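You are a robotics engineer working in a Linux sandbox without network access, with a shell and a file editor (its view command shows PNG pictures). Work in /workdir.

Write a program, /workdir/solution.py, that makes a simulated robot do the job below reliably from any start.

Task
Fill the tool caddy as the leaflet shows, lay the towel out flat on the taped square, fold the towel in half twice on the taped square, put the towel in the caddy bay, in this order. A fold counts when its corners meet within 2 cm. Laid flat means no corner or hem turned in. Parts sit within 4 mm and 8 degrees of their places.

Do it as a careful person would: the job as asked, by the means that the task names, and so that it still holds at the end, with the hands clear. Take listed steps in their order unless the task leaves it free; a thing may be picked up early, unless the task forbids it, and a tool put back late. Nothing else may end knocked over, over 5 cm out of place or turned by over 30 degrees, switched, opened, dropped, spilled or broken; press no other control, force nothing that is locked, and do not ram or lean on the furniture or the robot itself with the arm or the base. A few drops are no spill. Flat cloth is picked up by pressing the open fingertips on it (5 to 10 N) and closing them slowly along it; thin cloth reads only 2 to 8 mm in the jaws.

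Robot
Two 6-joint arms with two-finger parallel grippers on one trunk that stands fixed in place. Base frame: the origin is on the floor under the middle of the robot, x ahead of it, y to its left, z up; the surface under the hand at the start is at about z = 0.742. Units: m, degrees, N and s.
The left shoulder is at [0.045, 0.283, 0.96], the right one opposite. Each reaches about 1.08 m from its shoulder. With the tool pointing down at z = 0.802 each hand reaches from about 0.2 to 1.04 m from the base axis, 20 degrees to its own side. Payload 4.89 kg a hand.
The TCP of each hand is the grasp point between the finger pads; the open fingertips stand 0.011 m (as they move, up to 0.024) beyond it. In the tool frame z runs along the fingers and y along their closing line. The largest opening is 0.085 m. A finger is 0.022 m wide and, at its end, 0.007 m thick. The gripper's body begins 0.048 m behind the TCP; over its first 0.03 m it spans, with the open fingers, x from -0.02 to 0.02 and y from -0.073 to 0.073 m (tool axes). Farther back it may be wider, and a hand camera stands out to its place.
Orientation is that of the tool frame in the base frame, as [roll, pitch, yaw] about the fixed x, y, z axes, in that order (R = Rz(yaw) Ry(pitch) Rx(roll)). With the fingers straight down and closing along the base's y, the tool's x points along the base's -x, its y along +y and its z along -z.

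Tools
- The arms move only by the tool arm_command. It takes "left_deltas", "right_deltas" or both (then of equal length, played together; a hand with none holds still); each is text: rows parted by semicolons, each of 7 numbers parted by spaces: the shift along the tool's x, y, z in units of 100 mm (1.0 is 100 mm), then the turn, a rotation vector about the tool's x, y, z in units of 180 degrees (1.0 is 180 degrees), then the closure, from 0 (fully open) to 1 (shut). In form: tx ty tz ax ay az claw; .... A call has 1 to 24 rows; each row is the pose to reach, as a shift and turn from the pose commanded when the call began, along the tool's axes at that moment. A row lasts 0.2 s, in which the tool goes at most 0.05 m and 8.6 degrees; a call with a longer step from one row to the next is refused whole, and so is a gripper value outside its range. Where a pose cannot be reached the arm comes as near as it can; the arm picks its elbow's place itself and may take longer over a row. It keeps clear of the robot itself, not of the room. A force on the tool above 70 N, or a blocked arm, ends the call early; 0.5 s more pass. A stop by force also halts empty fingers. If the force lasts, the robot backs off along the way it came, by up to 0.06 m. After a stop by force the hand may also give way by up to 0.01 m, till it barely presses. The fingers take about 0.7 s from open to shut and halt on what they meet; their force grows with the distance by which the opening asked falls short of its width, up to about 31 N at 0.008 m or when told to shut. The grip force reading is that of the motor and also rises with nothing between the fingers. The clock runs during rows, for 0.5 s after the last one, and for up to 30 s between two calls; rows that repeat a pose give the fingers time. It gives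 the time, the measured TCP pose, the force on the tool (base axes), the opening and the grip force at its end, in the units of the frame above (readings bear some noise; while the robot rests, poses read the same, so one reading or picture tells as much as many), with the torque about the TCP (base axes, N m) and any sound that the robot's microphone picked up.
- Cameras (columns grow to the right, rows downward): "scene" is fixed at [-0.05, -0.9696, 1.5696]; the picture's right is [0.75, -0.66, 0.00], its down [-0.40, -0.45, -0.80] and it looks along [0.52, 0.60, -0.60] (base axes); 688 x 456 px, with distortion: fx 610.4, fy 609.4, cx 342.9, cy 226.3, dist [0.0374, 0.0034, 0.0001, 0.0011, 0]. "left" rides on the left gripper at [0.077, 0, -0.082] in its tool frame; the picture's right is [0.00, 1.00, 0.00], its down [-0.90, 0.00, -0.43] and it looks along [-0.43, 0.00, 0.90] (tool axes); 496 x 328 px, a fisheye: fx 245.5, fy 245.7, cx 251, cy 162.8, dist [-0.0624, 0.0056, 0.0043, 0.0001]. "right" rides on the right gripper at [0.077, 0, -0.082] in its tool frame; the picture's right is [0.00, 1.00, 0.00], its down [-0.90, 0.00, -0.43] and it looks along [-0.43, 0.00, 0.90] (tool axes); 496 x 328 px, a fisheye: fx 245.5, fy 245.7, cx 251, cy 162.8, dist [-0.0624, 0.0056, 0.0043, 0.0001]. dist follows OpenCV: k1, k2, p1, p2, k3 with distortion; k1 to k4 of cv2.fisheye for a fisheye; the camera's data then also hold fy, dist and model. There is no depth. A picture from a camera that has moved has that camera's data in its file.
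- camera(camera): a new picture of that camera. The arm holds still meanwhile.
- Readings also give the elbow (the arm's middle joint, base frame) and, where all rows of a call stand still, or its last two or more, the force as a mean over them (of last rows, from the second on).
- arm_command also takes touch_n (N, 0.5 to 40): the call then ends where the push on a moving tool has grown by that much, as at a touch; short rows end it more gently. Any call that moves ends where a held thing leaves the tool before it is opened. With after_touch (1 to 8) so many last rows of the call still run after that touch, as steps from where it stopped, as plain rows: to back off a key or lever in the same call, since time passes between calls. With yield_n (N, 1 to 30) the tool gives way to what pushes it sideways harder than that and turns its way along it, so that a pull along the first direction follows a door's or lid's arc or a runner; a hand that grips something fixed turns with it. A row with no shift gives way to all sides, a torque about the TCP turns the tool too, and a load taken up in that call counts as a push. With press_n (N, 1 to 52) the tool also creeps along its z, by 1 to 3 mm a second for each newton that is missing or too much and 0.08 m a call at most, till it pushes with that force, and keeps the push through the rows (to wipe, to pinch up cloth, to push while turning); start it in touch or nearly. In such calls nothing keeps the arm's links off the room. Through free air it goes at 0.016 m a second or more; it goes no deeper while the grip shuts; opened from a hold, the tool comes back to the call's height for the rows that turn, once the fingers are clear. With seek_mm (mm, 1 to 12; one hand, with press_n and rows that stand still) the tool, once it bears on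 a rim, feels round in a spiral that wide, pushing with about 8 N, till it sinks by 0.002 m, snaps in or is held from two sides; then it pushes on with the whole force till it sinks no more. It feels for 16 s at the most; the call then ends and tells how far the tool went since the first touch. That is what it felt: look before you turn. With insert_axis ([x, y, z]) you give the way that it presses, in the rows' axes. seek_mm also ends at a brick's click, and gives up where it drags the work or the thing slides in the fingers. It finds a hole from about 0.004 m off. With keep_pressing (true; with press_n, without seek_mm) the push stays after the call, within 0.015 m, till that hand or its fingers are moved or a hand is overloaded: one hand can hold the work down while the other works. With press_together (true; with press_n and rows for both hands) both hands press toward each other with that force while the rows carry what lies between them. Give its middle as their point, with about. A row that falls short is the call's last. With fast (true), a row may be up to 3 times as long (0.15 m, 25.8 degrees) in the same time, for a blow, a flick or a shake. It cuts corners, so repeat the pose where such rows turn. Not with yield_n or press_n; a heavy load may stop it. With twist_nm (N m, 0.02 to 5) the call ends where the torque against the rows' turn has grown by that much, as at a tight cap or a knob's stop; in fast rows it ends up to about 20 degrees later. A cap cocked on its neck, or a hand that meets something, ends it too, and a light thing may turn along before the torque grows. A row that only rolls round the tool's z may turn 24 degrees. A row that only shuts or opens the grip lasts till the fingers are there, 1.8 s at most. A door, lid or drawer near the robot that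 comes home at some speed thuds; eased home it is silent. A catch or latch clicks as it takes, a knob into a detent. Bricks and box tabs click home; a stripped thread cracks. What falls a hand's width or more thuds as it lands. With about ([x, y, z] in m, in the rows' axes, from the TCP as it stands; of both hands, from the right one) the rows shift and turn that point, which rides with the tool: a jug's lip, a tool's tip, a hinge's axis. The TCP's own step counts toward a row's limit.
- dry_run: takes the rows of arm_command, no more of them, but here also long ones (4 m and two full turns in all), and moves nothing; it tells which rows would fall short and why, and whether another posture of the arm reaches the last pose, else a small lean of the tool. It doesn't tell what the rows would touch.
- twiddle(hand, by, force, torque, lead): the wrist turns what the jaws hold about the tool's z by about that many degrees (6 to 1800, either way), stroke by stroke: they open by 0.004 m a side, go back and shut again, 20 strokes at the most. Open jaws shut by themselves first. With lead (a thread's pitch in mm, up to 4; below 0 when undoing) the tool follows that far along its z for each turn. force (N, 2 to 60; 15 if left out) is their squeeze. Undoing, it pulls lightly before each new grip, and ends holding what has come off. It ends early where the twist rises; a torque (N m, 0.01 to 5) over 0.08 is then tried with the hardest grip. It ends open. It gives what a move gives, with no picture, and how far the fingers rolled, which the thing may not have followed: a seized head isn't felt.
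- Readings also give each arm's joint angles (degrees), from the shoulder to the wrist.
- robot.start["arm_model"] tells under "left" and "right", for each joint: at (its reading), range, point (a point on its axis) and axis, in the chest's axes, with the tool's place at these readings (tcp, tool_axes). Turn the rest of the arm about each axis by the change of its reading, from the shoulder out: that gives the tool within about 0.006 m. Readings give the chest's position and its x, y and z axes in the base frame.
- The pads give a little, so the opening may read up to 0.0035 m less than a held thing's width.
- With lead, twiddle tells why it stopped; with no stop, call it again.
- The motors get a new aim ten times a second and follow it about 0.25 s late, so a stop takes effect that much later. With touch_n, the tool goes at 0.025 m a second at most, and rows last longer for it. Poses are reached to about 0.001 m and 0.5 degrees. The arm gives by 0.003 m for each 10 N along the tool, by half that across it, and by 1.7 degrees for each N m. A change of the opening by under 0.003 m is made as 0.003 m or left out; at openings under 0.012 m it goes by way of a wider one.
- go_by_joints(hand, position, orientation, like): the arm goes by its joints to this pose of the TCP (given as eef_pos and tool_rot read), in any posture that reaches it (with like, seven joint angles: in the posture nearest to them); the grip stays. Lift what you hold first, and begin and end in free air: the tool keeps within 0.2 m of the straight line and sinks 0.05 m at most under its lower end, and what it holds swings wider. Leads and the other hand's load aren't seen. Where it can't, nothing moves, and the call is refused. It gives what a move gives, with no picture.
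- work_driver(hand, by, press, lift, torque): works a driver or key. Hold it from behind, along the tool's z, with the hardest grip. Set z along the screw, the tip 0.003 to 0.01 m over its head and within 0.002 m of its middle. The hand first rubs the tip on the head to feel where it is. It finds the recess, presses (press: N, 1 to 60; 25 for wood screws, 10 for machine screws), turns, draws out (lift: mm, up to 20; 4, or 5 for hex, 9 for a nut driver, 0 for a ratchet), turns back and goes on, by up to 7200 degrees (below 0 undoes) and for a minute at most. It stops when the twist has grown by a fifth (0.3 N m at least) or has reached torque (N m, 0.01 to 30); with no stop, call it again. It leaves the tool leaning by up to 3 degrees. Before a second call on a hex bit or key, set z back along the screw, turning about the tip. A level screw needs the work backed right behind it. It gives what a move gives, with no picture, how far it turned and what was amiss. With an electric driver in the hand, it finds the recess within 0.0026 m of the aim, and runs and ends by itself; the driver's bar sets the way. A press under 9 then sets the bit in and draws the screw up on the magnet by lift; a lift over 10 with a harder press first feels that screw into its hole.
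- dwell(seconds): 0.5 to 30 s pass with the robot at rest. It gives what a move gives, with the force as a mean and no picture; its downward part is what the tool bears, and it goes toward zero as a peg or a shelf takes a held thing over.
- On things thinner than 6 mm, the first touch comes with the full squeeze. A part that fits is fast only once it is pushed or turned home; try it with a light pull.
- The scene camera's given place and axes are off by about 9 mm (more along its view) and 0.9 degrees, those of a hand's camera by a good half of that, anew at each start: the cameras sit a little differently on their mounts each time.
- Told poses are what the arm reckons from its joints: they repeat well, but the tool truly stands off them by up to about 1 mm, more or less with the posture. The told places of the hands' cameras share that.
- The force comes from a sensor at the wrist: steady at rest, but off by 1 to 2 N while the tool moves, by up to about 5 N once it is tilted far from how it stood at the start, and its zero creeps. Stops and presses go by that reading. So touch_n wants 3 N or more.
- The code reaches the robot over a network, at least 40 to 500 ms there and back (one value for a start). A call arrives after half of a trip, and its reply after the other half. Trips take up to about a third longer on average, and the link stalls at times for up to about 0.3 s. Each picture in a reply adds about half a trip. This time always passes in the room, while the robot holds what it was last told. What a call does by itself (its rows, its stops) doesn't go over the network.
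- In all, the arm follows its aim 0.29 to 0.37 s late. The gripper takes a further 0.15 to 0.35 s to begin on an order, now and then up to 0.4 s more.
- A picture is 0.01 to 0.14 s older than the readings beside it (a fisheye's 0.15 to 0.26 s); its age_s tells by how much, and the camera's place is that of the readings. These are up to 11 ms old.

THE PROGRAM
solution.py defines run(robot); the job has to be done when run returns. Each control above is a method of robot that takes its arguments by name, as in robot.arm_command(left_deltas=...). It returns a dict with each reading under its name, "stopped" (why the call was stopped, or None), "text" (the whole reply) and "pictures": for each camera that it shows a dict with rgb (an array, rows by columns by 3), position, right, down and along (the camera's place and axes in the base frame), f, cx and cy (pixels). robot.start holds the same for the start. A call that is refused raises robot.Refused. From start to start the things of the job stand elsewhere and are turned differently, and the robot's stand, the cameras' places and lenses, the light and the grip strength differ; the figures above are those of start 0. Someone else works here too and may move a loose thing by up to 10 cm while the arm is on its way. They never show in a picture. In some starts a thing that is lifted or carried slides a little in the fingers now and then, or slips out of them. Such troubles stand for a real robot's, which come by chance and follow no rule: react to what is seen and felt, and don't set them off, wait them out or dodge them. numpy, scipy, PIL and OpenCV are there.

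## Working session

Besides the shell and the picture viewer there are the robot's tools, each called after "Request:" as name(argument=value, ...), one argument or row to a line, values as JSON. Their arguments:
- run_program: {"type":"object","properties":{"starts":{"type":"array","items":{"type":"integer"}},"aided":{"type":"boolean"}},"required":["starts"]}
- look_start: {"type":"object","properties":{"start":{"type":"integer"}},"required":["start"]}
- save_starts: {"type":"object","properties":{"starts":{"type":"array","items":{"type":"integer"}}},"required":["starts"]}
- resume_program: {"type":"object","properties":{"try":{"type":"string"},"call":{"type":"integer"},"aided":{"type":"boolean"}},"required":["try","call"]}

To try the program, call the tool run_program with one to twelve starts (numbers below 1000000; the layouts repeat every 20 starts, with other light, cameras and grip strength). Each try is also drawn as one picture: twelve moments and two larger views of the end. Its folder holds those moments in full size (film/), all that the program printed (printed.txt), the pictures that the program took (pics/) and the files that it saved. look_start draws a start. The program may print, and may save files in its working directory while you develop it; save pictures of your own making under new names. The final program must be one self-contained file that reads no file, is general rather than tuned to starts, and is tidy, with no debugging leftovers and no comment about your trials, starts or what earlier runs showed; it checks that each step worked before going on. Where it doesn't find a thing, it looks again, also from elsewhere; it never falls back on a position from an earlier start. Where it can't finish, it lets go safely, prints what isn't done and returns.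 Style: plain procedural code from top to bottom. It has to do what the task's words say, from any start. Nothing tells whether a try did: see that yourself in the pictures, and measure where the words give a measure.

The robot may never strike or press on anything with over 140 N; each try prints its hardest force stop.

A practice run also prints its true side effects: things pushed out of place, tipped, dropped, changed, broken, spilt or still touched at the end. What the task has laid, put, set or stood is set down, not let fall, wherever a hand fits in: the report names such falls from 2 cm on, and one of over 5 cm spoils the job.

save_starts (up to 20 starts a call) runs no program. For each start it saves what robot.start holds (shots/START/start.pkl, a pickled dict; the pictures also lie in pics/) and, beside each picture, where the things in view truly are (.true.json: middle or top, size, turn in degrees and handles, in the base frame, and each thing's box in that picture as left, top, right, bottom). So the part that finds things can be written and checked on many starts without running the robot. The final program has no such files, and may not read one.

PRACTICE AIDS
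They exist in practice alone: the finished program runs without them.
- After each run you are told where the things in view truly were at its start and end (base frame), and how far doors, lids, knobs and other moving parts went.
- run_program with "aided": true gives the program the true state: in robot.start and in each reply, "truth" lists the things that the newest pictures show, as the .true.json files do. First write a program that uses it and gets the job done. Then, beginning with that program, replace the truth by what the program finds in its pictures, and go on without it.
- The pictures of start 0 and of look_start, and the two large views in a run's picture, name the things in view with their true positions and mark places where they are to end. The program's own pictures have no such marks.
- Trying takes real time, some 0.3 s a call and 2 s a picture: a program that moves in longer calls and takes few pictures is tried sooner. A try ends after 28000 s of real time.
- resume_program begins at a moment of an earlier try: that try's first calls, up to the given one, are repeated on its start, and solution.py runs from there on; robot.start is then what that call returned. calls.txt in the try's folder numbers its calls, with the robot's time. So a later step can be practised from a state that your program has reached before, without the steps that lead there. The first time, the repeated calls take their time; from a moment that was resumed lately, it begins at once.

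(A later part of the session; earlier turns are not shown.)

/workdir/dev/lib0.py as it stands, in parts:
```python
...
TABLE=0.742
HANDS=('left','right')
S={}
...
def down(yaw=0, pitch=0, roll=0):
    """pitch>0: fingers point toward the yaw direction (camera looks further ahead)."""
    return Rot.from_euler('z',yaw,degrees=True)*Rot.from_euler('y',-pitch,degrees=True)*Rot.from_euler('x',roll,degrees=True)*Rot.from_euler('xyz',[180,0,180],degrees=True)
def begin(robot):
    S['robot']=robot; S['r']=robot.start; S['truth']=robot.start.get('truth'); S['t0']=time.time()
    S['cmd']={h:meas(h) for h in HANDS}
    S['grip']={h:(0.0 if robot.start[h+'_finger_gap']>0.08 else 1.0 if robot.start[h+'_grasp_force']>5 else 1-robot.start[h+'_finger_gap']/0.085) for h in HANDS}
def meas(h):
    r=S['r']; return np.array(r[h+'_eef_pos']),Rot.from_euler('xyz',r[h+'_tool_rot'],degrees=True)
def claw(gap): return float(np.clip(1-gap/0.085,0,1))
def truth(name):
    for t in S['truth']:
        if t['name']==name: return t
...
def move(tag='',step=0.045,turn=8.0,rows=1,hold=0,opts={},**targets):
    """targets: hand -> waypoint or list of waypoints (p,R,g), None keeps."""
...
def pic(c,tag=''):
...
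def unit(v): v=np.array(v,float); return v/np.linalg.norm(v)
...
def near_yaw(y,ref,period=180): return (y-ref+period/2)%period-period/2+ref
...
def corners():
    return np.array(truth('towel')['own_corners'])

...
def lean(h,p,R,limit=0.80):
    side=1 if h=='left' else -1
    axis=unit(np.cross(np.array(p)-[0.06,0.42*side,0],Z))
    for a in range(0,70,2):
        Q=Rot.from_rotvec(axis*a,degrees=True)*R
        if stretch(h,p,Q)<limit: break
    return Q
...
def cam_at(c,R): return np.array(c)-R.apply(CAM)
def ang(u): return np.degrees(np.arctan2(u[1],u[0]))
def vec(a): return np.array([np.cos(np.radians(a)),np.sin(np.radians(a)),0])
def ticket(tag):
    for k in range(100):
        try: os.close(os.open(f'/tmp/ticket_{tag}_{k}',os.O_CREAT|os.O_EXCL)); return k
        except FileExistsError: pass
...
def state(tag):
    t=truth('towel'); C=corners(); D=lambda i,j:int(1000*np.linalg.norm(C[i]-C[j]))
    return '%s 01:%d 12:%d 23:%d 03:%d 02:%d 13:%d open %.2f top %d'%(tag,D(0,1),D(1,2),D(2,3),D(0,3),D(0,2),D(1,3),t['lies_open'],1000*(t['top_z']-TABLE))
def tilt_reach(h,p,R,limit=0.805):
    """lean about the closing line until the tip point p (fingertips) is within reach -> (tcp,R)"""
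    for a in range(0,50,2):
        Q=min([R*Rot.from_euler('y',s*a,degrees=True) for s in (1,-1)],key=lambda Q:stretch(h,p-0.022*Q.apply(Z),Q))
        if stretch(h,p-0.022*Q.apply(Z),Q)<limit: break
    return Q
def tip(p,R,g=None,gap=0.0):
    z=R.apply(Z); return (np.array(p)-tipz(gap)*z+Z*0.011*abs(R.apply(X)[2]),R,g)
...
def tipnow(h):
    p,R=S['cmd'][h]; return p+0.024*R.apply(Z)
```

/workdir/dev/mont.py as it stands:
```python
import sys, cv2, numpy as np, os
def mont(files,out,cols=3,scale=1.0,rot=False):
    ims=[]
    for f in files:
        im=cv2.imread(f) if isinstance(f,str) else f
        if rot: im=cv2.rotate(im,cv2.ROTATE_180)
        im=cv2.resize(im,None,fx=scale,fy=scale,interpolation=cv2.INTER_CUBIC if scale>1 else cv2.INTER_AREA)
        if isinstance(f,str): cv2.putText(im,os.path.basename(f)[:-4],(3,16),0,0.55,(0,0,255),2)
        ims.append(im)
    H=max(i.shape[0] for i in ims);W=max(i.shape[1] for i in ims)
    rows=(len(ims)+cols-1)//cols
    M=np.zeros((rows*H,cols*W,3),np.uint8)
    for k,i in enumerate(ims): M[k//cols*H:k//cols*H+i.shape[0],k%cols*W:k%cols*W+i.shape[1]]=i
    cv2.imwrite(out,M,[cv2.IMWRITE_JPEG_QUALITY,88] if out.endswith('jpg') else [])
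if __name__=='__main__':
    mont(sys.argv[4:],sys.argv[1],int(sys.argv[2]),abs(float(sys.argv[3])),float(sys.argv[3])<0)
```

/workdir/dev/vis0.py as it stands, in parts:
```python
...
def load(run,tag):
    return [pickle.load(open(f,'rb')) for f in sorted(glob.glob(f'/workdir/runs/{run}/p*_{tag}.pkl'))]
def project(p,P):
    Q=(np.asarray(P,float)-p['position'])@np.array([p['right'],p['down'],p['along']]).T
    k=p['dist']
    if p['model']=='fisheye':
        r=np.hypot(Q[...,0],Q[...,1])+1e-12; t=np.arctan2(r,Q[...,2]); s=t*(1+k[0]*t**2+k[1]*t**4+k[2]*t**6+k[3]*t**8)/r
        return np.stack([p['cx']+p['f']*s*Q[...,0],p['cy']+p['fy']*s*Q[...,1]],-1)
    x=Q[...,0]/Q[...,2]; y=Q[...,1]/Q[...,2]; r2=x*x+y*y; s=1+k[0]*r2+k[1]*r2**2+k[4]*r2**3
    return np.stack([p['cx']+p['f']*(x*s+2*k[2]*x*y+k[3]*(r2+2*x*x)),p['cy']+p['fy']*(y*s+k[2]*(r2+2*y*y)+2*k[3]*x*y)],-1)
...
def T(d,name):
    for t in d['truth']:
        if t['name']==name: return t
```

View /workdir/v/a.png

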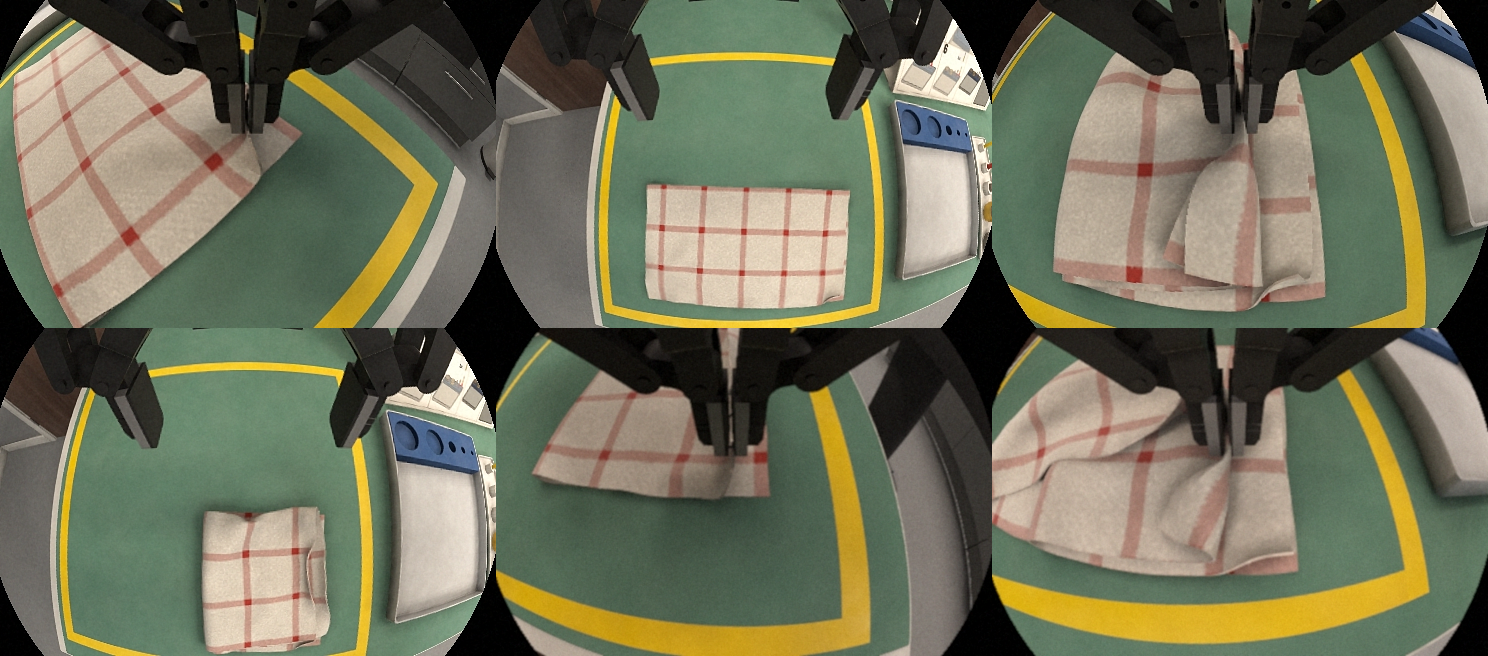

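```bash
cd /workdir; cp solution.py dev/exp008.py; cat > solution.py <<'E'
import sys; sys.path.insert(0,'/workdir/dev')
from lib0 import *
def run(robot):
    begin(robot); S['r']=robot.dwell(seconds=0.5); S['cmd']={h:meas(h) for h in HANDS}
    pic('left','a'); C=corners(); print(C[0],C[3])
    def close(tag):
        R=down(0,25); move('look',left=(cam_at(C[3]*[1,1,0]+[-0.09,0.01,TABLE+0.11],R),R,0)); pic('left',tag); K=corners(); print(tag,K[0],K[3],K[1],K[2])
    close('b')
    robot.dwell(seconds=10); close('c')
    for F in (3,12):
        p=C[3]*[1,1,0]+[0.003,0.005,TABLE]
        move('go',left=[tip(p+0.06*Z,down(0),1.0),tip(p+0.02*Z,down(0),1.0)])
        move('pat',left=tip(p-0.004*Z,down(0)),step=0.005,opts=dict(touch_n=F))
        pic('left','p%d'%F); K=corners(); print('pat',K[0],K[3])
        move('up',left=tip(p+0.06*Z,down(0)))
        close('d%d'%F)
    for h in (0.008,0.004):
        p=C[3]*[1,1,0]+Z*(TABLE+h); u=vec(45)
        move('go',left=[tip(p+u*0.05+0.06*Z,down(-45),1.0),tip(p+u*0.05,down(-45))])
        move('wipe',left=[tip(p-u*0.03,down(-45)),tip(p-u*0.03+Z*0.06,down(-45))],step=0.015)
        close('e%d'%(h*1000))
E
```

```text
(no output)
```

Request:
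resume_program(
  try="008_start61",
  call=28,
  aided=true,
)

```text
start 61: the program ran to its end; ended at 112 s after 27 calls; force stops 0; side effects: none; picture: runs/009_start61/film.png
truly, at the start (base frame, m): tool caddy middle [0.624, -0.077, 0.756], turned -93.0 degrees; agate mortar middle [0.478, -0.285, 0.761], turned -90.0 degrees; brass sieve middle [0.551, -0.286, 0.76], turned -90.0 degrees; agate pestle middle [0.609, -0.286, 0.783], turned -90.0 degrees; powder brush middle [0.66, -0.286, 0.797], turned -90.0 degrees; micro spatula middle [0.711, -0.286, 0.802], turned -90.0 degrees; towel middle [0.535, 0.241, 0.759], its own corners [[0.491, 0.153, 0.743], [0.51, 0.292, 0.751], [0.501, 0.405, 0.743], [0.678, 0.206, 0.743]], 36% lying open; taped square top [0.65, 0.31, 0.742], turned -90.0 degrees; caddy bay top [0.588, -0.075, 0.746], turned -93.0 degrees; white drying tray middle [0.591, -0.286, 0.754], turned -90.0 degrees; grinding kit leaflet middle [0.919, -0.189, 0.875], turned -88.0 degrees
truly, at the end (base frame, m): tool caddy middle [0.624, -0.077, 0.756], turned -93.0 degrees; agate mortar middle [0.478, -0.285, 0.761], turned -90.0 degrees; brass sieve middle [0.551, -0.286, 0.76], turned -90.0 degrees; agate pestle middle [0.609, -0.286, 0.783], turned -90.0 degrees; powder brush middle [0.66, -0.286, 0.797], turned -90.0 degrees; micro spatula middle [0.711, -0.286, 0.802], turned -90.0 degrees; towel middle [0.491, 0.171, 0.747], its own corners [[0.406, 0.098, 0.743], [0.411, 0.104, 0.755], [0.422, 0.092, 0.743], [0.406, 0.11, 0.758]], 26% lying open; taped square top [0.65, 0.31, 0.742], turned -90.0 degrees; caddy bay top [0.588, -0.075, 0.746], turned -93.0 degrees; white drying tray middle [0.591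, -0.286, 0.754], turned -90.0 degrees
[0.46  0.156 0.744] [0.472 0.172 0.761]
b [0.46  0.156 0.744] [0.472 0.172 0.761] [0.473 0.164 0.753] [0.476 0.148 0.745]
c [0.46  0.156 0.744] [0.472 0.172 0.761] [0.473 0.164 0.753] [0.476 0.148 0.745]
pat [0.461 0.155 0.743] [0.473 0.174 0.746]
d3 [0.46  0.155 0.743] [0.474 0.174 0.756] [0.473 0.164 0.75 ] [0.476 0.148 0.745]
pat [0.461 0.154 0.743] [0.474 0.175 0.746]
d12 [0.461 0.154 0.743] [0.474 0.174 0.756] [0.473 0.164 0.75 ] [0.476 0.148 0.745]
e8 [0.46  0.153 0.743] [0.46  0.164 0.758] [0.465 0.158 0.754] [0.476 0.146 0.743]
e4 [0.406 0.098 0.743] [0.406 0.11  0.758] [0.411 0.104 0.755] [0.422 0.092 0.743]
```

```bash
cd /workdir; python3 - <<'E'
import sys; sys.path.insert(0,'dev')
from mont import mont
from vis0 import *
ims=[]
for t in ['b','d12','e8']:
    d=load('009_start61',t)[0]; im=d['pic']['rgb'][:,:,::-1].copy(); uv=project(d['pic'],np.array(T(d,'towel')['own_corners']))
    im=cv2.resize(im,None,fx=2,fy=2,interpolation=cv2.INTER_CUBIC)
    for i,q in enumerate(uv): cv2.circle(im,tuple((q*2).astype(int)),2,(255,0,0),-1)
    ims.append(im[::-1,::-1][200:600,250:750])
mont(ims,'v/a.png',3,1)
E
```

```text
(no output)
```

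View /workdir/v/a.png

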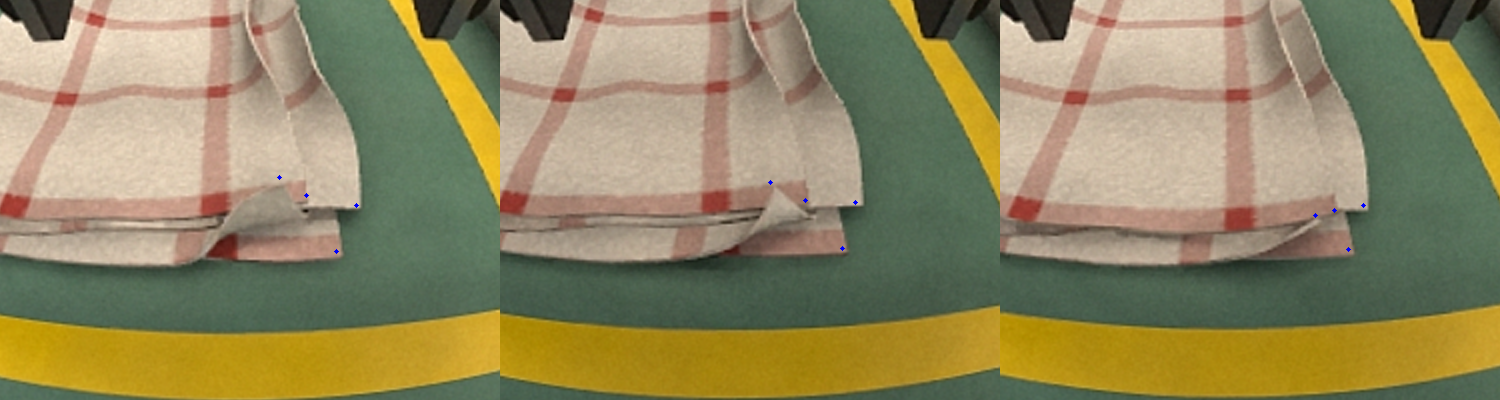

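```bash
cd /workdir
cat >> dev/lib0.py <<'E'
def pinch4(T,bite=0.035,op=None,F=7,z0=TABLE,stay=0.5,hover=0.07):
    op=op or min(0.085,bite+0.02)
    G={h:(np.array(c)+u*(bite-op/2))*[1,1,0]+Z*(z0+0.0005) for h,(c,u,y) in T.items()}
    R={h:tilt_reach(h,G[h]+0.04*Z,down(T[h][2])) for h in T}
    move('go',**{h:tip(G[h]+hover*Z,tilt_reach(h,G[h]+hover*Z,down(T[h][2])),claw(op),op) for h in T})
    move('over',**{h:[tip(G[h]+z*Z,R[h],claw(op),op) for z in (0.035,0.012,0.004,0)] for h in T})
    move('press',**{h:(None,) for h in T},rows=3,opts=dict(press_n=F))
    r=move('pinch',**{h:(S['cmd'][h][0]+T[h][1]*op*stay,None,1.0) for h in T},rows=int(op/0.007),hold=3,opts=dict(press_n=F))
    for k in range(3):
        if min(r[h+'_grasp_force'] for h in T)>25: break
        r=move('wait',**{h:(None,) for h in T},rows=2,opts=dict(press_n=F))
    return r
def park(h,p,R):
    for k in range(3):
        r=move('park',**{h:(p,R)})
        if np.linalg.norm(meas(h)[0]-p)<0.02: return
    raise RuntimeError('park')
def res(*a):
    with open('res.txt','a') as f: builtins.print(*a,file=f)
E
cat > solution.py <<'E'
import sys; sys.path.insert(0,'/workdir/dev')
from lib0 import *
#  lay: bite stroke | fold1: inset bite relz stroke | fold2: dir bite arc relz stroke | carry: mode bite
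PAR=[(0.038,0,   0.018,0.035,0.02,0,    1,0.04,0.085,0.015,0,    'far',0.05),
     (0.038,0.004,0.035,0.035,0.02,0.005, 1,0.04,0.085,0.015,0.007,'spine',0.05),
     (0.038,0.004,0.05,0.035,0.02,0.005, -1,0.04,0.12,0.015,0.007,'open',0.05),
     (0.038,0.002,0.05,0.045,0.02,0.005, -1,0.05,0.12,0.015,0.007,'near',0.05),
     (0.05,0,    0.035,0.035,0.03,0,    1,0.05,0.085,0.03,0,    'far',0.06),
     (0.05,0.004,0.018,0.035,0.02,0.005, 1,0.05,0.12,0.015,0.007,'spine',0.06),
     (0.05,0.004,0.05,0.035,0.01,0.005, -1,0.04,0.085,0.005,0.007,'open',0.06),
     (0.05,0.002,0.035,0.045,0.02,0.003, -1,0.05,0.085,0.015,0.005,'near',0.06),
     (0.062,0,   0.05,0.035,0.03,0,    1,0.04,0.12,0.03,0,    'far',0.04),
     (0.062,0.004,0.035,0.035,0.02,0.005,1,0.04,0.06,0.015,0.007,'spine',0.04),
     (0.062,0.004,0.05,0.045,0.02,0.005,-1,0.04,0.06,0.03,0.007,'far',0.05),
     (0.062,0.002,0.018,0.045,0.02,0.003,-1,0.06,0.085,0.015,0.005,'spine',0.05)]
def run(robot):
    begin(robot); k=ticket('c'); P=PAR[k]; res(k,P)
    bite,st0,inset,bite1,relz1,st1,dr,bite2,arc,relz2,st2,cmode,bite3=P
    sq=np.array(truth('taped square')['top']); c=np.array(truth('towel')['centre']); C=corners(); bay=truth('caddy bay')
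    def rel(i,j): K=corners(); return '%d-%d:%s'%(i,j,str(np.round((K[i]-K[j])*1000).astype(int).tolist()).replace(' ',''))
    def overview(tag,c=sq,hh=0.45):
        tg=dict(left=(S['cmd']['left'][0]+0.07*Z,)); b=S['cmd']['right'][0]
        if b[2]<0.9: tg['right']=(b+0.07*Z,lean('right',b+0.07*Z,S['cmd']['right'][1]))
        move('up',**tg)
        if b[2]<0.9: park('right',np.array([0.42,sq[1]-0.55,1.0]),down(45))
        move('view',left=(cam_at(c+[0,0,hh],down(0,-12)),down(0,-12),0)); pic('left',tag)
    def release(U,op,st,L):
        move('open',**{h:(None,None,claw(op)) for h in U})
        if st:
            W={}
            for h,u in U.items():
                p=tipnow(h)*[1,1,0]+Z*(TABLE+st); R=S['cmd'][h][1]
                W[h]=[tip(p,R,None,op),tip(p+u*L,tilt_reach(h,p+u*L,R,0.81),None,op)]
            move('stroke',**W,step=0.015)
    u2=vec(ang(c-C[2])+12); u3=vec(ang(c-C[3])+10)
    y2=near_yaw(ang(u2)-90,0); y3=near_yaw(ang(u3)-90,40)
    r=pinch4({'left':(C[2],u2,y2),'right':(C[3],u3,y3)},bite)
    a=S['cmd']['left'][0]; b=S['cmd']['right'][0]
    y2e=y2+near_yaw(-135-ang(u2),0,360); y3e=y3+near_yaw(135-ang(u3),0,360)
    m=np.array([sq[0]-0.15,sq[1]-0.01,TABLE+0.38])
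    def both(m,w): return dict(left=(m+Y*w/2,down(y2e)),right=(m-Y*w/2,lean('right',m-Y*w/2,down(y3e),0.808)))
    def path(ms,w): return {h:[both(m,w)[h] for m in ms] for h in HANDS}
    B=both(m,0.21)
    r=move('lift',left=[(a+0.08*Z,),B['left']],right=[(b+0.08*Z,lean('right',b+0.08*Z,down(y3))),B['right']],step=0.04,hold=1)
    g=(r['left_finger_gap'],r['right_finger_gap'])
    r=move('stretch',**both(m,0.31),step=0.005,opts=dict(touch_n=3.5))
    w=np.linalg.norm(meas('left')[0]-meas('right')[0])
    if min(g)<0.001: res('miss',g); return
    w-=0.012
    xe=sq[0]+0.155-bite*0.7
    move('lay',**path([m-X*0.04,m+X*0.02-Z*0.06,np.array([xe-0.03,m[1],TABLE+0.07]),np.array([xe,m[1],TABLE+0.045])],w),step=0.03)
    release({'left':vec(45),'right':vec(-45)},0.06,st0,0.03+bite*0.8)
    overview('flat'); res('w %.3f'%w,state('flat'))
    C=corners(); ex=unit((C[2]-C[1]+C[3]-C[0])*[1,1,0]); ey=np.cross(Z,ex); a0=ang(ex)
    T={'left':(C[2]-ey*inset,-ex,a0-90),'right':(C[3]+ey*inset,-ex,a0+90)}
    r=pinch4(T,bite1)
    G={h:tipnow(h) for h in T}; W={}
    for h,s,i,j in (('left',1,2,1),('right',-1,3,0)):
        end=C[j]+ex*bite1-s*ey*inset; end[2]=TABLE+0.003+relz1
        W[h]=[]
        for f in np.linspace(0,1,9)[1:]:
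            q=(1-np.cos(np.pi*f))/2*0.5+f*0.5
            p=G[h]+(end-G[h])*q+Z*0.10*np.sin(np.pi*f)-ey*s*0.003*np.sin(np.pi*f)
            R=down(T[h][2]); R=lean(h,p-0.024*R.apply(Z),R,0.805)
            W[h].append((p-0.024*R.apply(Z),R))
    r=move('fold',**W,step=0.025); g=(r['left_finger_gap'],r['right_finger_gap'])
    release({'left':-ex,'right':-ex},0.06,st1,0.03+bite1)
    overview('fold1',sq-X*0.06,0.35); res(' f1',g,rel(2,1),rel(3,0),state('')[-6:])
    C=corners(); A=(C[1]+C[2])/2; B=(C[0]+C[3])/2; ey=unit((A-B)*[1,1,0]); ex=np.cross(ey,Z); a0=ang(ex)
    if dr<0: A,B=B,A
    u=-ey*dr; xf=0.48
    r=pinch4({'left':(A+ex*0.17*xf,u,a0)},bite2,z0=TABLE+0.001)
    G=tipnow('left'); end=B+ex*0.17*xf-u*bite2; end[2]=TABLE+0.006+relz2; W=[]
    for f in np.linspace(0,1,9)[1:]:
        q=(1-np.cos(np.pi*f))/2*0.5+f*0.5
        W.append(tip(G+(end-G)*q+Z*arc*np.sin(np.pi*f),down(a0)))
    r=move('fold',left=W,step=0.025); g=r['left_finger_gap']
    pic('left','held2')
    release({'left':u},0.06,st2,0.03+bite2)
    overview('fold2',sq-X*0.06+u*0.06,0.3); b=0 if dr>0 else 1
    res(' f2',g,*[rel(i,b) for i in range(4) if i!=b],state('')[-15:])
    K=corners().mean(0); LX,LY=0.172,0.14; v=-u; mid=K+ex*LX/2+v*LY/2
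    e,u,yaw={'spine':(K+ex*LX*.5+v*LY,-v,a0),'open':(K+ex*LX*.45,v,a0),'near':(K+v*LY*.5,ex,a0-90),'far':(K+ex*LX+v*LY*.5,-ex,a0-90)}[cmode]
    r=pinch4({'left':(e,u,yaw)},bite3,z0=TABLE+0.002)
    G=tipnow('left'); off=(G-mid)*[1,1,0]; end=np.array(bay['top'])+off+Z*0.015; R=S['cmd']['left'][1]
    L=2*np.linalg.norm(e-mid)-bite3
    r=move('lift',left=[tip(G+u*L*0.4+Z*L*0.6,R),tip(G+u*L*0.7+Z*(L+0.08),R)],step=0.03); pic('scene','lift'); res(state(' lift'),r['left_finger_gap'])
    move('carry',left=[tip(end+u*L+Z*(L+0.065),R),tip(end+u*L+Z*(L+0.015),R),tip(end+u*L*0.5+Z*L*0.55,R),tip(end,R)],step=0.03)
    move('open',left=(None,None,claw(0.06)))
    overview('bay',np.array(bay['top']),0.33); res(' bay',*[rel(i,b) for i in range(4) if i!=b],state('')[-15:])
E
rm -f /tmp/ticket_c_*
cat > dev/res.sh <<'E'
for f in $(ls runs/$1_start*/res.txt); do echo "$(head -1 $f | cut -d' ' -f1) $f"; done | sort -n | while read k f; do echo "[$(echo $f | sed 's/.*start//;s/\/.*//')] $(cat $f)"; done
E
```

```text
(no output)
```

Request:
run_program(
  starts=[1,21,41,61,81,101,121,141,161,181,201,221],
  aided=true,
)

```text
start 1: the program ran to its end; ended at 135 s after 58 calls; force stops 0; side effects: none; picture: runs/010_start1/film.png
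truly, at the start (base frame, m): tool caddy middle [0.624, -0.077, 0.756], turned -93.0 degrees; agate mortar middle [0.478, -0.285, 0.761], turned -90.0 degrees; brass sieve middle [0.551, -0.286, 0.76], turned -90.0 degrees; agate pestle middle [0.609, -0.286, 0.783], turned -90.0 degrees; powder brush middle [0.66, -0.286, 0.797], turned -90.0 degrees; micro spatula middle [0.711, -0.286, 0.802], turned -90.0 degrees; towel middle [0.535, 0.241, 0.759], its own corners [[0.491, 0.153, 0.743], [0.51, 0.292, 0.751], [0.501, 0.405, 0.743], [0.678, 0.206, 0.743]], 36% lying open; taped square top [0.65, 0.31, 0.742], turned -90.0 degrees; caddy bay top [0.588, -0.075, 0.746], turned -93.0 degrees; white drying tray middle [0.591, -0.286, 0.754], turned -90.0 degrees; grinding kit leaflet middle [0.919, -0.189, 0.875], turned -88.0 degrees
truly, at the end (base frame, m): tool caddy middle [0.624, -0.077, 0.756], turned -93.0 degrees; agate mortar middle [0.478, -0.285, 0.761], turned -90.0 degrees; brass sieve middle [0.551, -0.286, 0.76], turned -90.0 degrees; agate pestle middle [0.609, -0.286, 0.783], turned -90.0 degrees; powder brush middle [0.66, -0.286, 0.797], turned -90.0 degrees; micro spatula middle [0.711, -0.286, 0.802], turned -90.0 degrees; towel middle [0.553, -0.088, 0.758], its own corners [[0.474, -0.055, 0.747], [0.546, -0.048, 0.747], [0.499, -0.021, 0.75], [0.545, -0.04, 0.758]], 20% lying open; taped square top [0.65, 0.31, 0.742], turned -90.0 degrees; caddy bay top [0.588, -0.075, 0.746], turned -93.0 degrees; white drying tray middle [0.591, -0.286, 0.754], turned -90.0 degrees; grinding kit leaflet middle [0.919, -0.189, 0.875], turned -88.0 degrees

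start 21: the program ran to its end; ended at 102 s after 52 calls; force stops 0; side effects: none; picture: runs/010_start21/film.png
truly, at the start (base frame, m): tool caddy middle [0.624, -0.077, 0.756], turned -93.0 degrees; agate mortar middle [0.478, -0.285, 0.761], turned -90.0 degrees; brass sieve middle [0.551, -0.286, 0.76], turned -90.0 degrees; agate pestle middle [0.609, -0.286, 0.783], turned -90.0 degrees; powder brush middle [0.66, -0.286, 0.797], turned -90.0 degrees; micro spatula middle [0.711, -0.286, 0.802], turned -90.0 degrees; towel middle [0.535, 0.241, 0.759], its own corners [[0.491, 0.153, 0.743], [0.51, 0.292, 0.751], [0.501, 0.405, 0.743], [0.678, 0.206, 0.743]], 36% lying open; taped square top [0.65, 0.31, 0.742], turned -90.0 degrees; caddy bay top [0.588, -0.075, 0.746], turned -93.0 degrees; white drying tray middle [0.591, -0.286, 0.754], turned -90.0 degrees; grinding kit leaflet middle [0.919, -0.189, 0.875], turned -88.0 degrees
truly, at the end (base frame, m): tool caddy middle [0.624, -0.077, 0.756], turned -93.0 degrees; agate mortar middle [0.478, -0.285, 0.761], turned -90.0 degrees; brass sieve middle [0.551, -0.286, 0.76], turned -90.0 degrees; agate pestle middle [0.609, -0.286, 0.783], turned -90.0 degrees; powder brush middle [0.66, -0.286, 0.797], turned -90.0 degrees; micro spatula middle [0.711, -0.286, 0.802], turned -90.0 degrees; towel middle [0.498, 0.437, 0.751], its own corners [[0.465, 0.384, 0.766], [0.431, 0.496, 0.743], [0.436, 0.504, 0.746], [0.484, 0.428, 0.766]], 20% lying open; taped square top [0.65, 0.31, 0.742], turned -90.0 degrees; caddy bay top [0.588, -0.075, 0.746], turned -93.0 degrees; white drying tray middle [0.591, -0.286, 0.754], turned -90.0 degrees; grinding kit leaflet middle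 [0.919, -0.189, 0.875], turned -88.0 degrees

start 41: the program ran to its end; ended at 108 s after 47 calls; force stops 0; side effects: none; picture: runs/010_start41/film.png
truly, at the start (base frame, m): tool caddy middle [0.624, -0.077, 0.756], turned -93.0 degrees; agate mortar middle [0.478, -0.285, 0.761], turned -90.0 degrees; brass sieve middle [0.551, -0.286, 0.76], turned -90.0 degrees; agate pestle middle [0.609, -0.286, 0.783], turned -90.0 degrees; powder brush middle [0.66, -0.286, 0.797], turned -90.0 degrees; micro spatula middle [0.711, -0.286, 0.802], turned -90.0 degrees; towel middle [0.535, 0.241, 0.759], its own corners [[0.491, 0.153, 0.743], [0.51, 0.292, 0.751], [0.501, 0.405, 0.743], [0.678, 0.206, 0.743]], 36% lying open; taped square top [0.65, 0.31, 0.742], turned -90.0 degrees; caddy bay top [0.588, -0.075, 0.746], turned -93.0 degrees; white drying tray middle [0.591, -0.286, 0.754], turned -90.0 degrees; grinding kit leaflet middle [0.919, -0.189, 0.875], turned -88.0 degrees
truly, at the end (base frame, m): tool caddy middle [0.624, -0.077, 0.756], turned -93.0 degrees; agate mortar middle [0.478, -0.285, 0.761], turned -90.0 degrees; brass sieve middle [0.551, -0.286, 0.76], turned -90.0 degrees; agate pestle middle [0.609, -0.286, 0.783], turned -90.0 degrees; powder brush middle [0.66, -0.286, 0.797], turned -90.0 degrees; micro spatula middle [0.711, -0.286, 0.802], turned -90.0 degrees; towel middle [0.589, -0.063, 0.756], its own corners [[0.504, -0.035, 0.747], [0.561, -0.029, 0.747], [0.511, 0.008, 0.747], [0.592, 0.024, 0.749]], 24% lying open; taped square top [0.65, 0.31, 0.742], turned -90.0 degrees; caddy bay top [0.588, -0.075, 0.746], turned -93.0 degrees; white drying tray middle [0.591, -0.286, 0.754],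 turned -90.0 degrees; grinding kit leaflet middle [0.919, -0.189, 0.875], turned -88.0 degrees

start 61: the program ran to its end; ended at 112 s after 58 calls; force stops 0; side effects: none; picture: runs/010_start61/film.png
truly, at the start (base frame, m): tool caddy middle [0.624, -0.077, 0.756], turned -93.0 degrees; agate mortar middle [0.478, -0.285, 0.761], turned -90.0 degrees; brass sieve middle [0.551, -0.286, 0.76], turned -90.0 degrees; agate pestle middle [0.609, -0.286, 0.783], turned -90.0 degrees; powder brush middle [0.66, -0.286, 0.797], turned -90.0 degrees; micro spatula middle [0.711, -0.286, 0.802], turned -90.0 degrees; towel middle [0.535, 0.241, 0.759], its own corners [[0.491, 0.153, 0.743], [0.51, 0.292, 0.751], [0.501, 0.405, 0.743], [0.678, 0.206, 0.743]], 36% lying open; taped square top [0.65, 0.31, 0.742], turned -90.0 degrees; caddy bay top [0.588, -0.075, 0.746], turned -93.0 degrees; white drying tray middle [0.591, -0.286, 0.754], turned -90.0 degrees; grinding kit leaflet middle [0.919, -0.189, 0.875], turned -88.0 degrees
truly, at the end (base frame, m): tool caddy middle [0.624, -0.077, 0.756], turned -93.0 degrees; agate mortar middle [0.478, -0.285, 0.761], turned -90.0 degrees; brass sieve middle [0.551, -0.286, 0.76], turned -90.0 degrees; agate pestle middle [0.609, -0.286, 0.783], turned -90.0 degrees; powder brush middle [0.66, -0.286, 0.797], turned -90.0 degrees; micro spatula middle [0.711, -0.286, 0.802], turned -90.0 degrees; towel middle [0.499, 0.195, 0.751], its own corners [[0.412, 0.15, 0.744], [0.522, 0.211, 0.75], [0.514, 0.185, 0.756], [0.468, 0.143, 0.749]], 20% lying open; taped square top [0.65, 0.31, 0.742], turned -90.0 degrees; caddy bay top [0.588, -0.075, 0.746], turned -93.0 degrees; white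 drying tray middle [0.591, -0.286, 0.754], turned -90.0 degrees; grinding kit leaflet middle [0.919, -0.189, 0.875], turned -88.0 degrees

start 81: the program ran to its end; ended at 134 s after 58 calls; force stops 0; side effects: none; picture: runs/010_start81/film.png
truly, at the start (base frame, m): tool caddy middle [0.624, -0.077, 0.756], turned -93.0 degrees; agate mortar middle [0.478, -0.285, 0.761], turned -90.0 degrees; brass sieve middle [0.551, -0.286, 0.76], turned -90.0 degrees; agate pestle middle [0.609, -0.286, 0.783], turned -90.0 degrees; powder brush middle [0.66, -0.286, 0.797], turned -90.0 degrees; micro spatula middle [0.711, -0.286, 0.802], turned -90.0 degrees; towel middle [0.535, 0.241, 0.759], its own corners [[0.491, 0.153, 0.743], [0.51, 0.292, 0.751], [0.501, 0.405, 0.743], [0.678, 0.206, 0.743]], 36% lying open; taped square top [0.65, 0.31, 0.742], turned -90.0 degrees; caddy bay top [0.588, -0.075, 0.746], turned -93.0 degrees; white drying tray middle [0.591, -0.286, 0.754], turned -90.0 degrees
truly, at the end (base frame, m): tool caddy middle [0.624, -0.077, 0.756], turned -93.0 degrees; agate mortar middle [0.478, -0.285, 0.761], turned -90.0 degrees; brass sieve middle [0.551, -0.286, 0.76], turned -90.0 degrees; agate pestle middle [0.609, -0.286, 0.783], turned -90.0 degrees; powder brush middle [0.66, -0.286, 0.797], turned -90.0 degrees; micro spatula middle [0.711, -0.286, 0.802], turned -90.0 degrees; towel middle [0.575, -0.031, 0.765], its own corners [[0.554, -0.1, 0.764], [0.531, -0.04, 0.747], [0.546, -0.006, 0.749], [0.559, 0.038, 0.747]], 16% lying open; taped square top [0.65, 0.31, 0.742], turned -90.0 degrees; caddy bay top [0.588, -0.075, 0.746], turned -93.0 degrees; white drying tray middle [0.591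, -0.286, 0.754], turned -90.0 degrees; grinding kit leaflet middle [0.919, -0.189, 0.875], turned -88.0 degrees

start 101: the program ran to its end; ended at 117 s after 58 calls; force stops 0; side effects: none; picture: runs/010_start101/film.png
truly, at the start (base frame, m): tool caddy middle [0.624, -0.077, 0.756], turned -93.0 degrees; agate mortar middle [0.478, -0.285, 0.761], turned -90.0 degrees; brass sieve middle [0.551, -0.286, 0.76], turned -90.0 degrees; agate pestle middle [0.609, -0.286, 0.783], turned -90.0 degrees; powder brush middle [0.66, -0.286, 0.797], turned -90.0 degrees; micro spatula middle [0.711, -0.286, 0.802], turned -90.0 degrees; towel middle [0.535, 0.241, 0.759], its own corners [[0.491, 0.153, 0.743], [0.51, 0.292, 0.751], [0.501, 0.405, 0.743], [0.678, 0.206, 0.743]], 36% lying open; taped square top [0.65, 0.31, 0.742], turned -90.0 degrees; caddy bay top [0.588, -0.075, 0.746], turned -93.0 degrees; white drying tray middle [0.591, -0.286, 0.754], turned -90.0 degrees; grinding kit leaflet middle [0.919, -0.189, 0.875], turned -88.0 degrees
truly, at the end (base frame, m): tool caddy middle [0.624, -0.077, 0.756], turned -93.0 degrees; agate mortar middle [0.478, -0.285, 0.761], turned -90.0 degrees; brass sieve middle [0.551, -0.286, 0.76], turned -90.0 degrees; agate pestle middle [0.609, -0.286, 0.783], turned -90.0 degrees; powder brush middle [0.66, -0.286, 0.797], turned -90.0 degrees; micro spatula middle [0.711, -0.286, 0.802], turned -90.0 degrees; towel middle [0.586, -0.083, 0.756], its own corners [[0.51, -0.139, 0.747], [0.519, -0.176, 0.755], [0.527, -0.175, 0.748], [0.513, -0.14, 0.76]], 24% lying open; taped square top [0.65, 0.31, 0.742], turned -90.0 degrees; caddy bay top [0.588, -0.075, 0.746], turned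 -93.0 degrees; white drying tray middle [0.591, -0.286, 0.754], turned -90.0 degrees; grinding kit leaflet middle [0.919, -0.189, 0.875], turned -88.0 degrees

start 121: the program ran to its end; ended at 101 s after 52 calls; force stops 0; side effects: none; picture: runs/010_start121/film.png
truly, at the start (base frame, m): tool caddy middle [0.624, -0.077, 0.756], turned -93.0 degrees; agate mortar middle [0.478, -0.285, 0.761], turned -90.0 degrees; brass sieve middle [0.551, -0.285, 0.76], turned -90.0 degrees; agate pestle middle [0.609, -0.286, 0.783], turned -90.0 degrees; powder brush middle [0.66, -0.286, 0.797], turned -90.0 degrees; micro spatula middle [0.711, -0.286, 0.802], turned -90.0 degrees; towel middle [0.535, 0.241, 0.759], its own corners [[0.491, 0.153, 0.743], [0.51, 0.293, 0.751], [0.5, 0.406, 0.743], [0.678, 0.207, 0.743]], 36% lying open; taped square top [0.65, 0.31, 0.742], turned -90.0 degrees; caddy bay top [0.588, -0.075, 0.746], turned -93.0 degrees; white drying tray middle [0.591, -0.286, 0.754], turned -90.0 degrees; grinding kit leaflet middle [0.919, -0.188, 0.875], turned -88.0 degrees
truly, at the end (base frame, m): tool caddy middle [0.624, -0.077, 0.756], turned -93.0 degrees; agate mortar middle [0.478, -0.285, 0.761], turned -90.0 degrees; brass sieve middle [0.551, -0.285, 0.76], turned -90.0 degrees; agate pestle middle [0.609, -0.286, 0.783], turned -90.0 degrees; powder brush middle [0.66, -0.286, 0.797], turned -90.0 degrees; micro spatula middle [0.711, -0.286, 0.802], turned -90.0 degrees; towel middle [0.549, 0.197, 0.749], its own corners [[0.471, 0.134, 0.744], [0.549, 0.222, 0.749], [0.549, 0.193, 0.761], [0.521, 0.131, 0.748]], 21% lying open; taped square top [0.65, 0.31, 0.742], turned -90.0 degrees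; caddy bay top [0.588, -0.075, 0.746], turned -93.0 degrees; white drying tray middle [0.591, -0.286, 0.754], turned -90.0 degrees; grinding kit leaflet middle [0.919, -0.188, 0.875], turned -88.0 degrees

start 141: the program ran to its end; ended at 120 s after 59 calls; force stops 0; side effects: none; picture: runs/010_start141/film.png
truly, at the start (base frame, m): tool caddy middle [0.624, -0.077, 0.756], turned -93.0 degrees; agate mortar middle [0.478, -0.285, 0.761], turned -90.0 degrees; brass sieve middle [0.551, -0.286, 0.76], turned -90.0 degrees; agate pestle middle [0.609, -0.286, 0.783], turned -90.0 degrees; powder brush middle [0.66, -0.286, 0.797], turned -90.0 degrees; micro spatula middle [0.711, -0.286, 0.802], turned -90.0 degrees; towel middle [0.535, 0.241, 0.759], its own corners [[0.491, 0.153, 0.743], [0.51, 0.292, 0.751], [0.501, 0.405, 0.743], [0.678, 0.206, 0.743]], 36% lying open; taped square top [0.65, 0.31, 0.742], turned -90.0 degrees; caddy bay top [0.588, -0.075, 0.746], turned -93.0 degrees; white drying tray middle [0.591, -0.286, 0.754], turned -90.0 degrees; grinding kit leaflet middle [0.919, -0.189, 0.875], turned -88.0 degrees
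truly, at the end (base frame, m): tool caddy middle [0.624, -0.077, 0.756], turned -93.0 degrees; agate mortar middle [0.478, -0.285, 0.761], turned -90.0 degrees; brass sieve middle [0.551, -0.286, 0.76], turned -90.0 degrees; agate pestle middle [0.609, -0.286, 0.783], turned -90.0 degrees; powder brush middle [0.66, -0.286, 0.797], turned -90.0 degrees; micro spatula middle [0.711, -0.286, 0.802], turned -90.0 degrees; towel middle [0.58, -0.077, 0.752], its own corners [[0.51, 0.001, 0.769], [0.532, 0.012, 0.747], [0.532, 0.015, 0.749], [0.536, 0.006, 0.75]], 25% lying open; taped square top [0.65, 0.31, 0.742], turned -90.0 degrees; caddy bay top [0.588, -0.075, 0.746], turned -93.0 degrees; white drying tray middle [0.591, -0.286, 0.754], turned -90.0 degrees; grinding kit leaflet middle [0.919, -0.189, 0.875], turned -88.0 degrees

start 161: the program ran to its end; ended at 107 s after 52 calls; force stops 0; side effects: none; picture: runs/010_start161/film.png
truly, at the start (base frame, m): tool caddy middle [0.624, -0.077, 0.756], turned -93.0 degrees; agate mortar middle [0.478, -0.285, 0.761], turned -90.0 degrees; brass sieve middle [0.551, -0.286, 0.76], turned -90.0 degrees; agate pestle middle [0.609, -0.286, 0.783], turned -90.0 degrees; powder brush middle [0.66, -0.286, 0.797], turned -90.0 degrees; micro spatula middle [0.711, -0.286, 0.802], turned -90.0 degrees; towel middle [0.535, 0.241, 0.759], its own corners [[0.491, 0.153, 0.743], [0.51, 0.292, 0.751], [0.501, 0.405, 0.743], [0.678, 0.206, 0.743]], 36% lying open; taped square top [0.65, 0.31, 0.742], turned -90.0 degrees; caddy bay top [0.588, -0.075, 0.746], turned -93.0 degrees; white drying tray middle [0.591, -0.286, 0.754], turned -90.0 degrees; grinding kit leaflet middle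 [0.919, -0.189, 0.875], turned -88.0 degrees
truly, at the end (base frame, m): tool caddy middle [0.624, -0.077, 0.756], turned -93.0 degrees; agate mortar middle [0.478, -0.285, 0.761], turned -90.0 degrees; brass sieve middle [0.551, -0.286, 0.76], turned -90.0 degrees; agate pestle middle [0.609, -0.286, 0.783], turned -90.0 degrees; powder brush middle [0.66, -0.286, 0.797], turned -90.0 degrees; micro spatula middle [0.711, -0.286, 0.802], turned -90.0 degrees; towel middle [0.544, 0.221, 0.749], its own corners [[0.462, 0.154, 0.743], [0.473, 0.224, 0.755], [0.534, 0.21, 0.764], [0.503, 0.16, 0.747]], 23% lying open; taped square top [0.65, 0.31, 0.742], turned -90.0 degrees; caddy bay top [0.588, -0.075, 0.746], turned -93.0 degrees; white drying tray middle [0.591, -0.286, 0.754], turned -90.0 degrees; grinding kit leaflet middle [0.919, -0.189, 0.875], turned -88.0 degrees

start 181: the program ran to its end; ended at 116 s after 58 calls; force stops 0; side effects: none; picture: runs/010_start181/film.png
truly, at the start (base frame, m): tool caddy middle [0.624, -0.077, 0.756], turned -93.0 degrees; agate mortar middle [0.478, -0.285, 0.761], turned -90.0 degrees; brass sieve middle [0.551, -0.286, 0.76], turned -90.0 degrees; agate pestle middle [0.609, -0.286, 0.783], turned -90.0 degrees; powder brush middle [0.66, -0.286, 0.797], turned -90.0 degrees; micro spatula middle [0.711, -0.286, 0.802], turned -90.0 degrees; towel middle [0.535, 0.241, 0.759], its own corners [[0.491, 0.153, 0.743], [0.51, 0.292, 0.751], [0.501, 0.405, 0.743], [0.678, 0.206, 0.743]], 36% lying open; taped square top [0.65, 0.31, 0.742], turned -90.0 degrees; caddy bay top [0.588, -0.075, 0.746], turned -93.0 degrees; white drying tray middle [0.591, -0.286, 0.754], turned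 -90.0 degrees; grinding kit leaflet middle [0.919, -0.189, 0.875], turned -88.0 degrees
truly, at the end (base frame, m): tool caddy middle [0.624, -0.079, 0.756], turned -93.0 degrees; agate mortar middle [0.478, -0.285, 0.761], turned -90.0 degrees; brass sieve middle [0.551, -0.286, 0.76], turned -90.0 degrees; agate pestle middle [0.609, -0.286, 0.783], turned -90.0 degrees; powder brush middle [0.66, -0.286, 0.797], turned -90.0 degrees; micro spatula middle [0.711, -0.286, 0.802], turned -90.0 degrees; towel middle [0.531, 0.376, 0.747], its own corners [[0.473, 0.44, 0.754], [0.466, 0.442, 0.743], [0.511, 0.445, 0.746], [0.522, 0.448, 0.75]], 22% lying open; taped square top [0.65, 0.31, 0.742], turned -90.0 degrees; caddy bay top [0.588, -0.077, 0.746], turned -93.0 degrees; white drying tray middle [0.591, -0.286, 0.754], turned -90.0 degrees; grinding kit leaflet middle [0.919, -0.189, 0.875], turned -88.0 degrees

start 201: the program ran to its end; ended at 110 s after 52 calls; force stops 0; side effects: none; picture: runs/010_start201/film.png
truly, at the start (base frame, m): tool caddy middle [0.624, -0.077, 0.756], turned -93.0 degrees; agate mortar middle [0.478, -0.285, 0.761], turned -90.0 degrees; brass sieve middle [0.551, -0.286, 0.76], turned -90.0 degrees; agate pestle middle [0.609, -0.286, 0.783], turned -90.0 degrees; powder brush middle [0.66, -0.286, 0.797], turned -90.0 degrees; micro spatula middle [0.711, -0.286, 0.802], turned -90.0 degrees; towel middle [0.535, 0.241, 0.759], its own corners [[0.491, 0.153, 0.743], [0.51, 0.292, 0.751], [0.501, 0.405, 0.743], [0.678, 0.206, 0.743]], 36% lying open; taped square top [0.65, 0.31, 0.742], turned -90.0 degrees; caddy bay top [0.588, -0.075, 0.746], turned -93.0 degrees; white drying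 tray middle [0.591, -0.286, 0.754], turned -90.0 degrees; grinding kit leaflet middle [0.919, -0.189, 0.875], turned -88.0 degrees
truly, at the end (base frame, m): tool caddy middle [0.624, -0.077, 0.756], turned -93.0 degrees; agate mortar middle [0.478, -0.285, 0.761], turned -90.0 degrees; brass sieve middle [0.551, -0.286, 0.76], turned -90.0 degrees; agate pestle middle [0.609, -0.286, 0.783], turned -90.0 degrees; powder brush middle [0.66, -0.286, 0.797], turned -90.0 degrees; micro spatula middle [0.711, -0.286, 0.802], turned -90.0 degrees; towel middle [0.55, 0.213, 0.752], its own corners [[0.486, 0.151, 0.744], [0.497, 0.231, 0.762], [0.518, 0.139, 0.776], [0.506, 0.166, 0.755]], 20% lying open; taped square top [0.65, 0.31, 0.742], turned -90.0 degrees; caddy bay top [0.588, -0.075, 0.746], turned -93.0 degrees; white drying tray middle [0.591, -0.286, 0.754], turned -90.0 degrees; grinding kit leaflet middle [0.919, -0.189, 0.875], turned -88.0 degrees

start 221: the program ran to its end; ended at 119 s after 58 calls; force stops 0; side effects: none; picture: runs/010_start221/film.png
truly, at the start (base frame, m): tool caddy middle [0.624, -0.077, 0.756], turned -93.0 degrees; agate mortar middle [0.478, -0.285, 0.761], turned -90.0 degrees; brass sieve middle [0.551, -0.286, 0.76], turned -90.0 degrees; agate pestle middle [0.609, -0.286, 0.783], turned -90.0 degrees; powder brush middle [0.66, -0.286, 0.797], turned -90.0 degrees; micro spatula middle [0.711, -0.286, 0.802], turned -90.0 degrees; towel middle [0.535, 0.241, 0.759], its own corners [[0.491, 0.153, 0.743], [0.51, 0.292, 0.751], [0.501, 0.405, 0.743], [0.678, 0.206, 0.743]], 36% lying open; taped square top [0.65, 0.31, 0.742], turned -90.0 degrees; caddy bay top [0.588, -0.075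, 0.746], turned -93.0 degrees; white drying tray middle [0.591, -0.286, 0.754], turned -90.0 degrees
truly, at the end (base frame, m): tool caddy middle [0.624, -0.077, 0.756], turned -93.0 degrees; agate mortar middle [0.478, -0.285, 0.761], turned -90.0 degrees; brass sieve middle [0.551, -0.286, 0.76], turned -90.0 degrees; agate pestle middle [0.609, -0.286, 0.783], turned -90.0 degrees; powder brush middle [0.66, -0.286, 0.797], turned -90.0 degrees; micro spatula middle [0.711, -0.286, 0.802], turned -90.0 degrees; towel middle [0.568, -0.109, 0.766], its own corners [[0.612, -0.117, 0.755], [0.54, -0.149, 0.766], [0.496, -0.022, 0.749], [0.506, -0.045, 0.757]], 14% lying open; taped square top [0.65, 0.31, 0.742], turned -90.0 degrees; caddy bay top [0.588, -0.075, 0.746], turned -93.0 degrees; white drying tray middle [0.591, -0.286, 0.754], turned -90.0 degrees; grinding kit leaflet middle [0.919, -0.189, 0.875], turned -88.0 degrees
```

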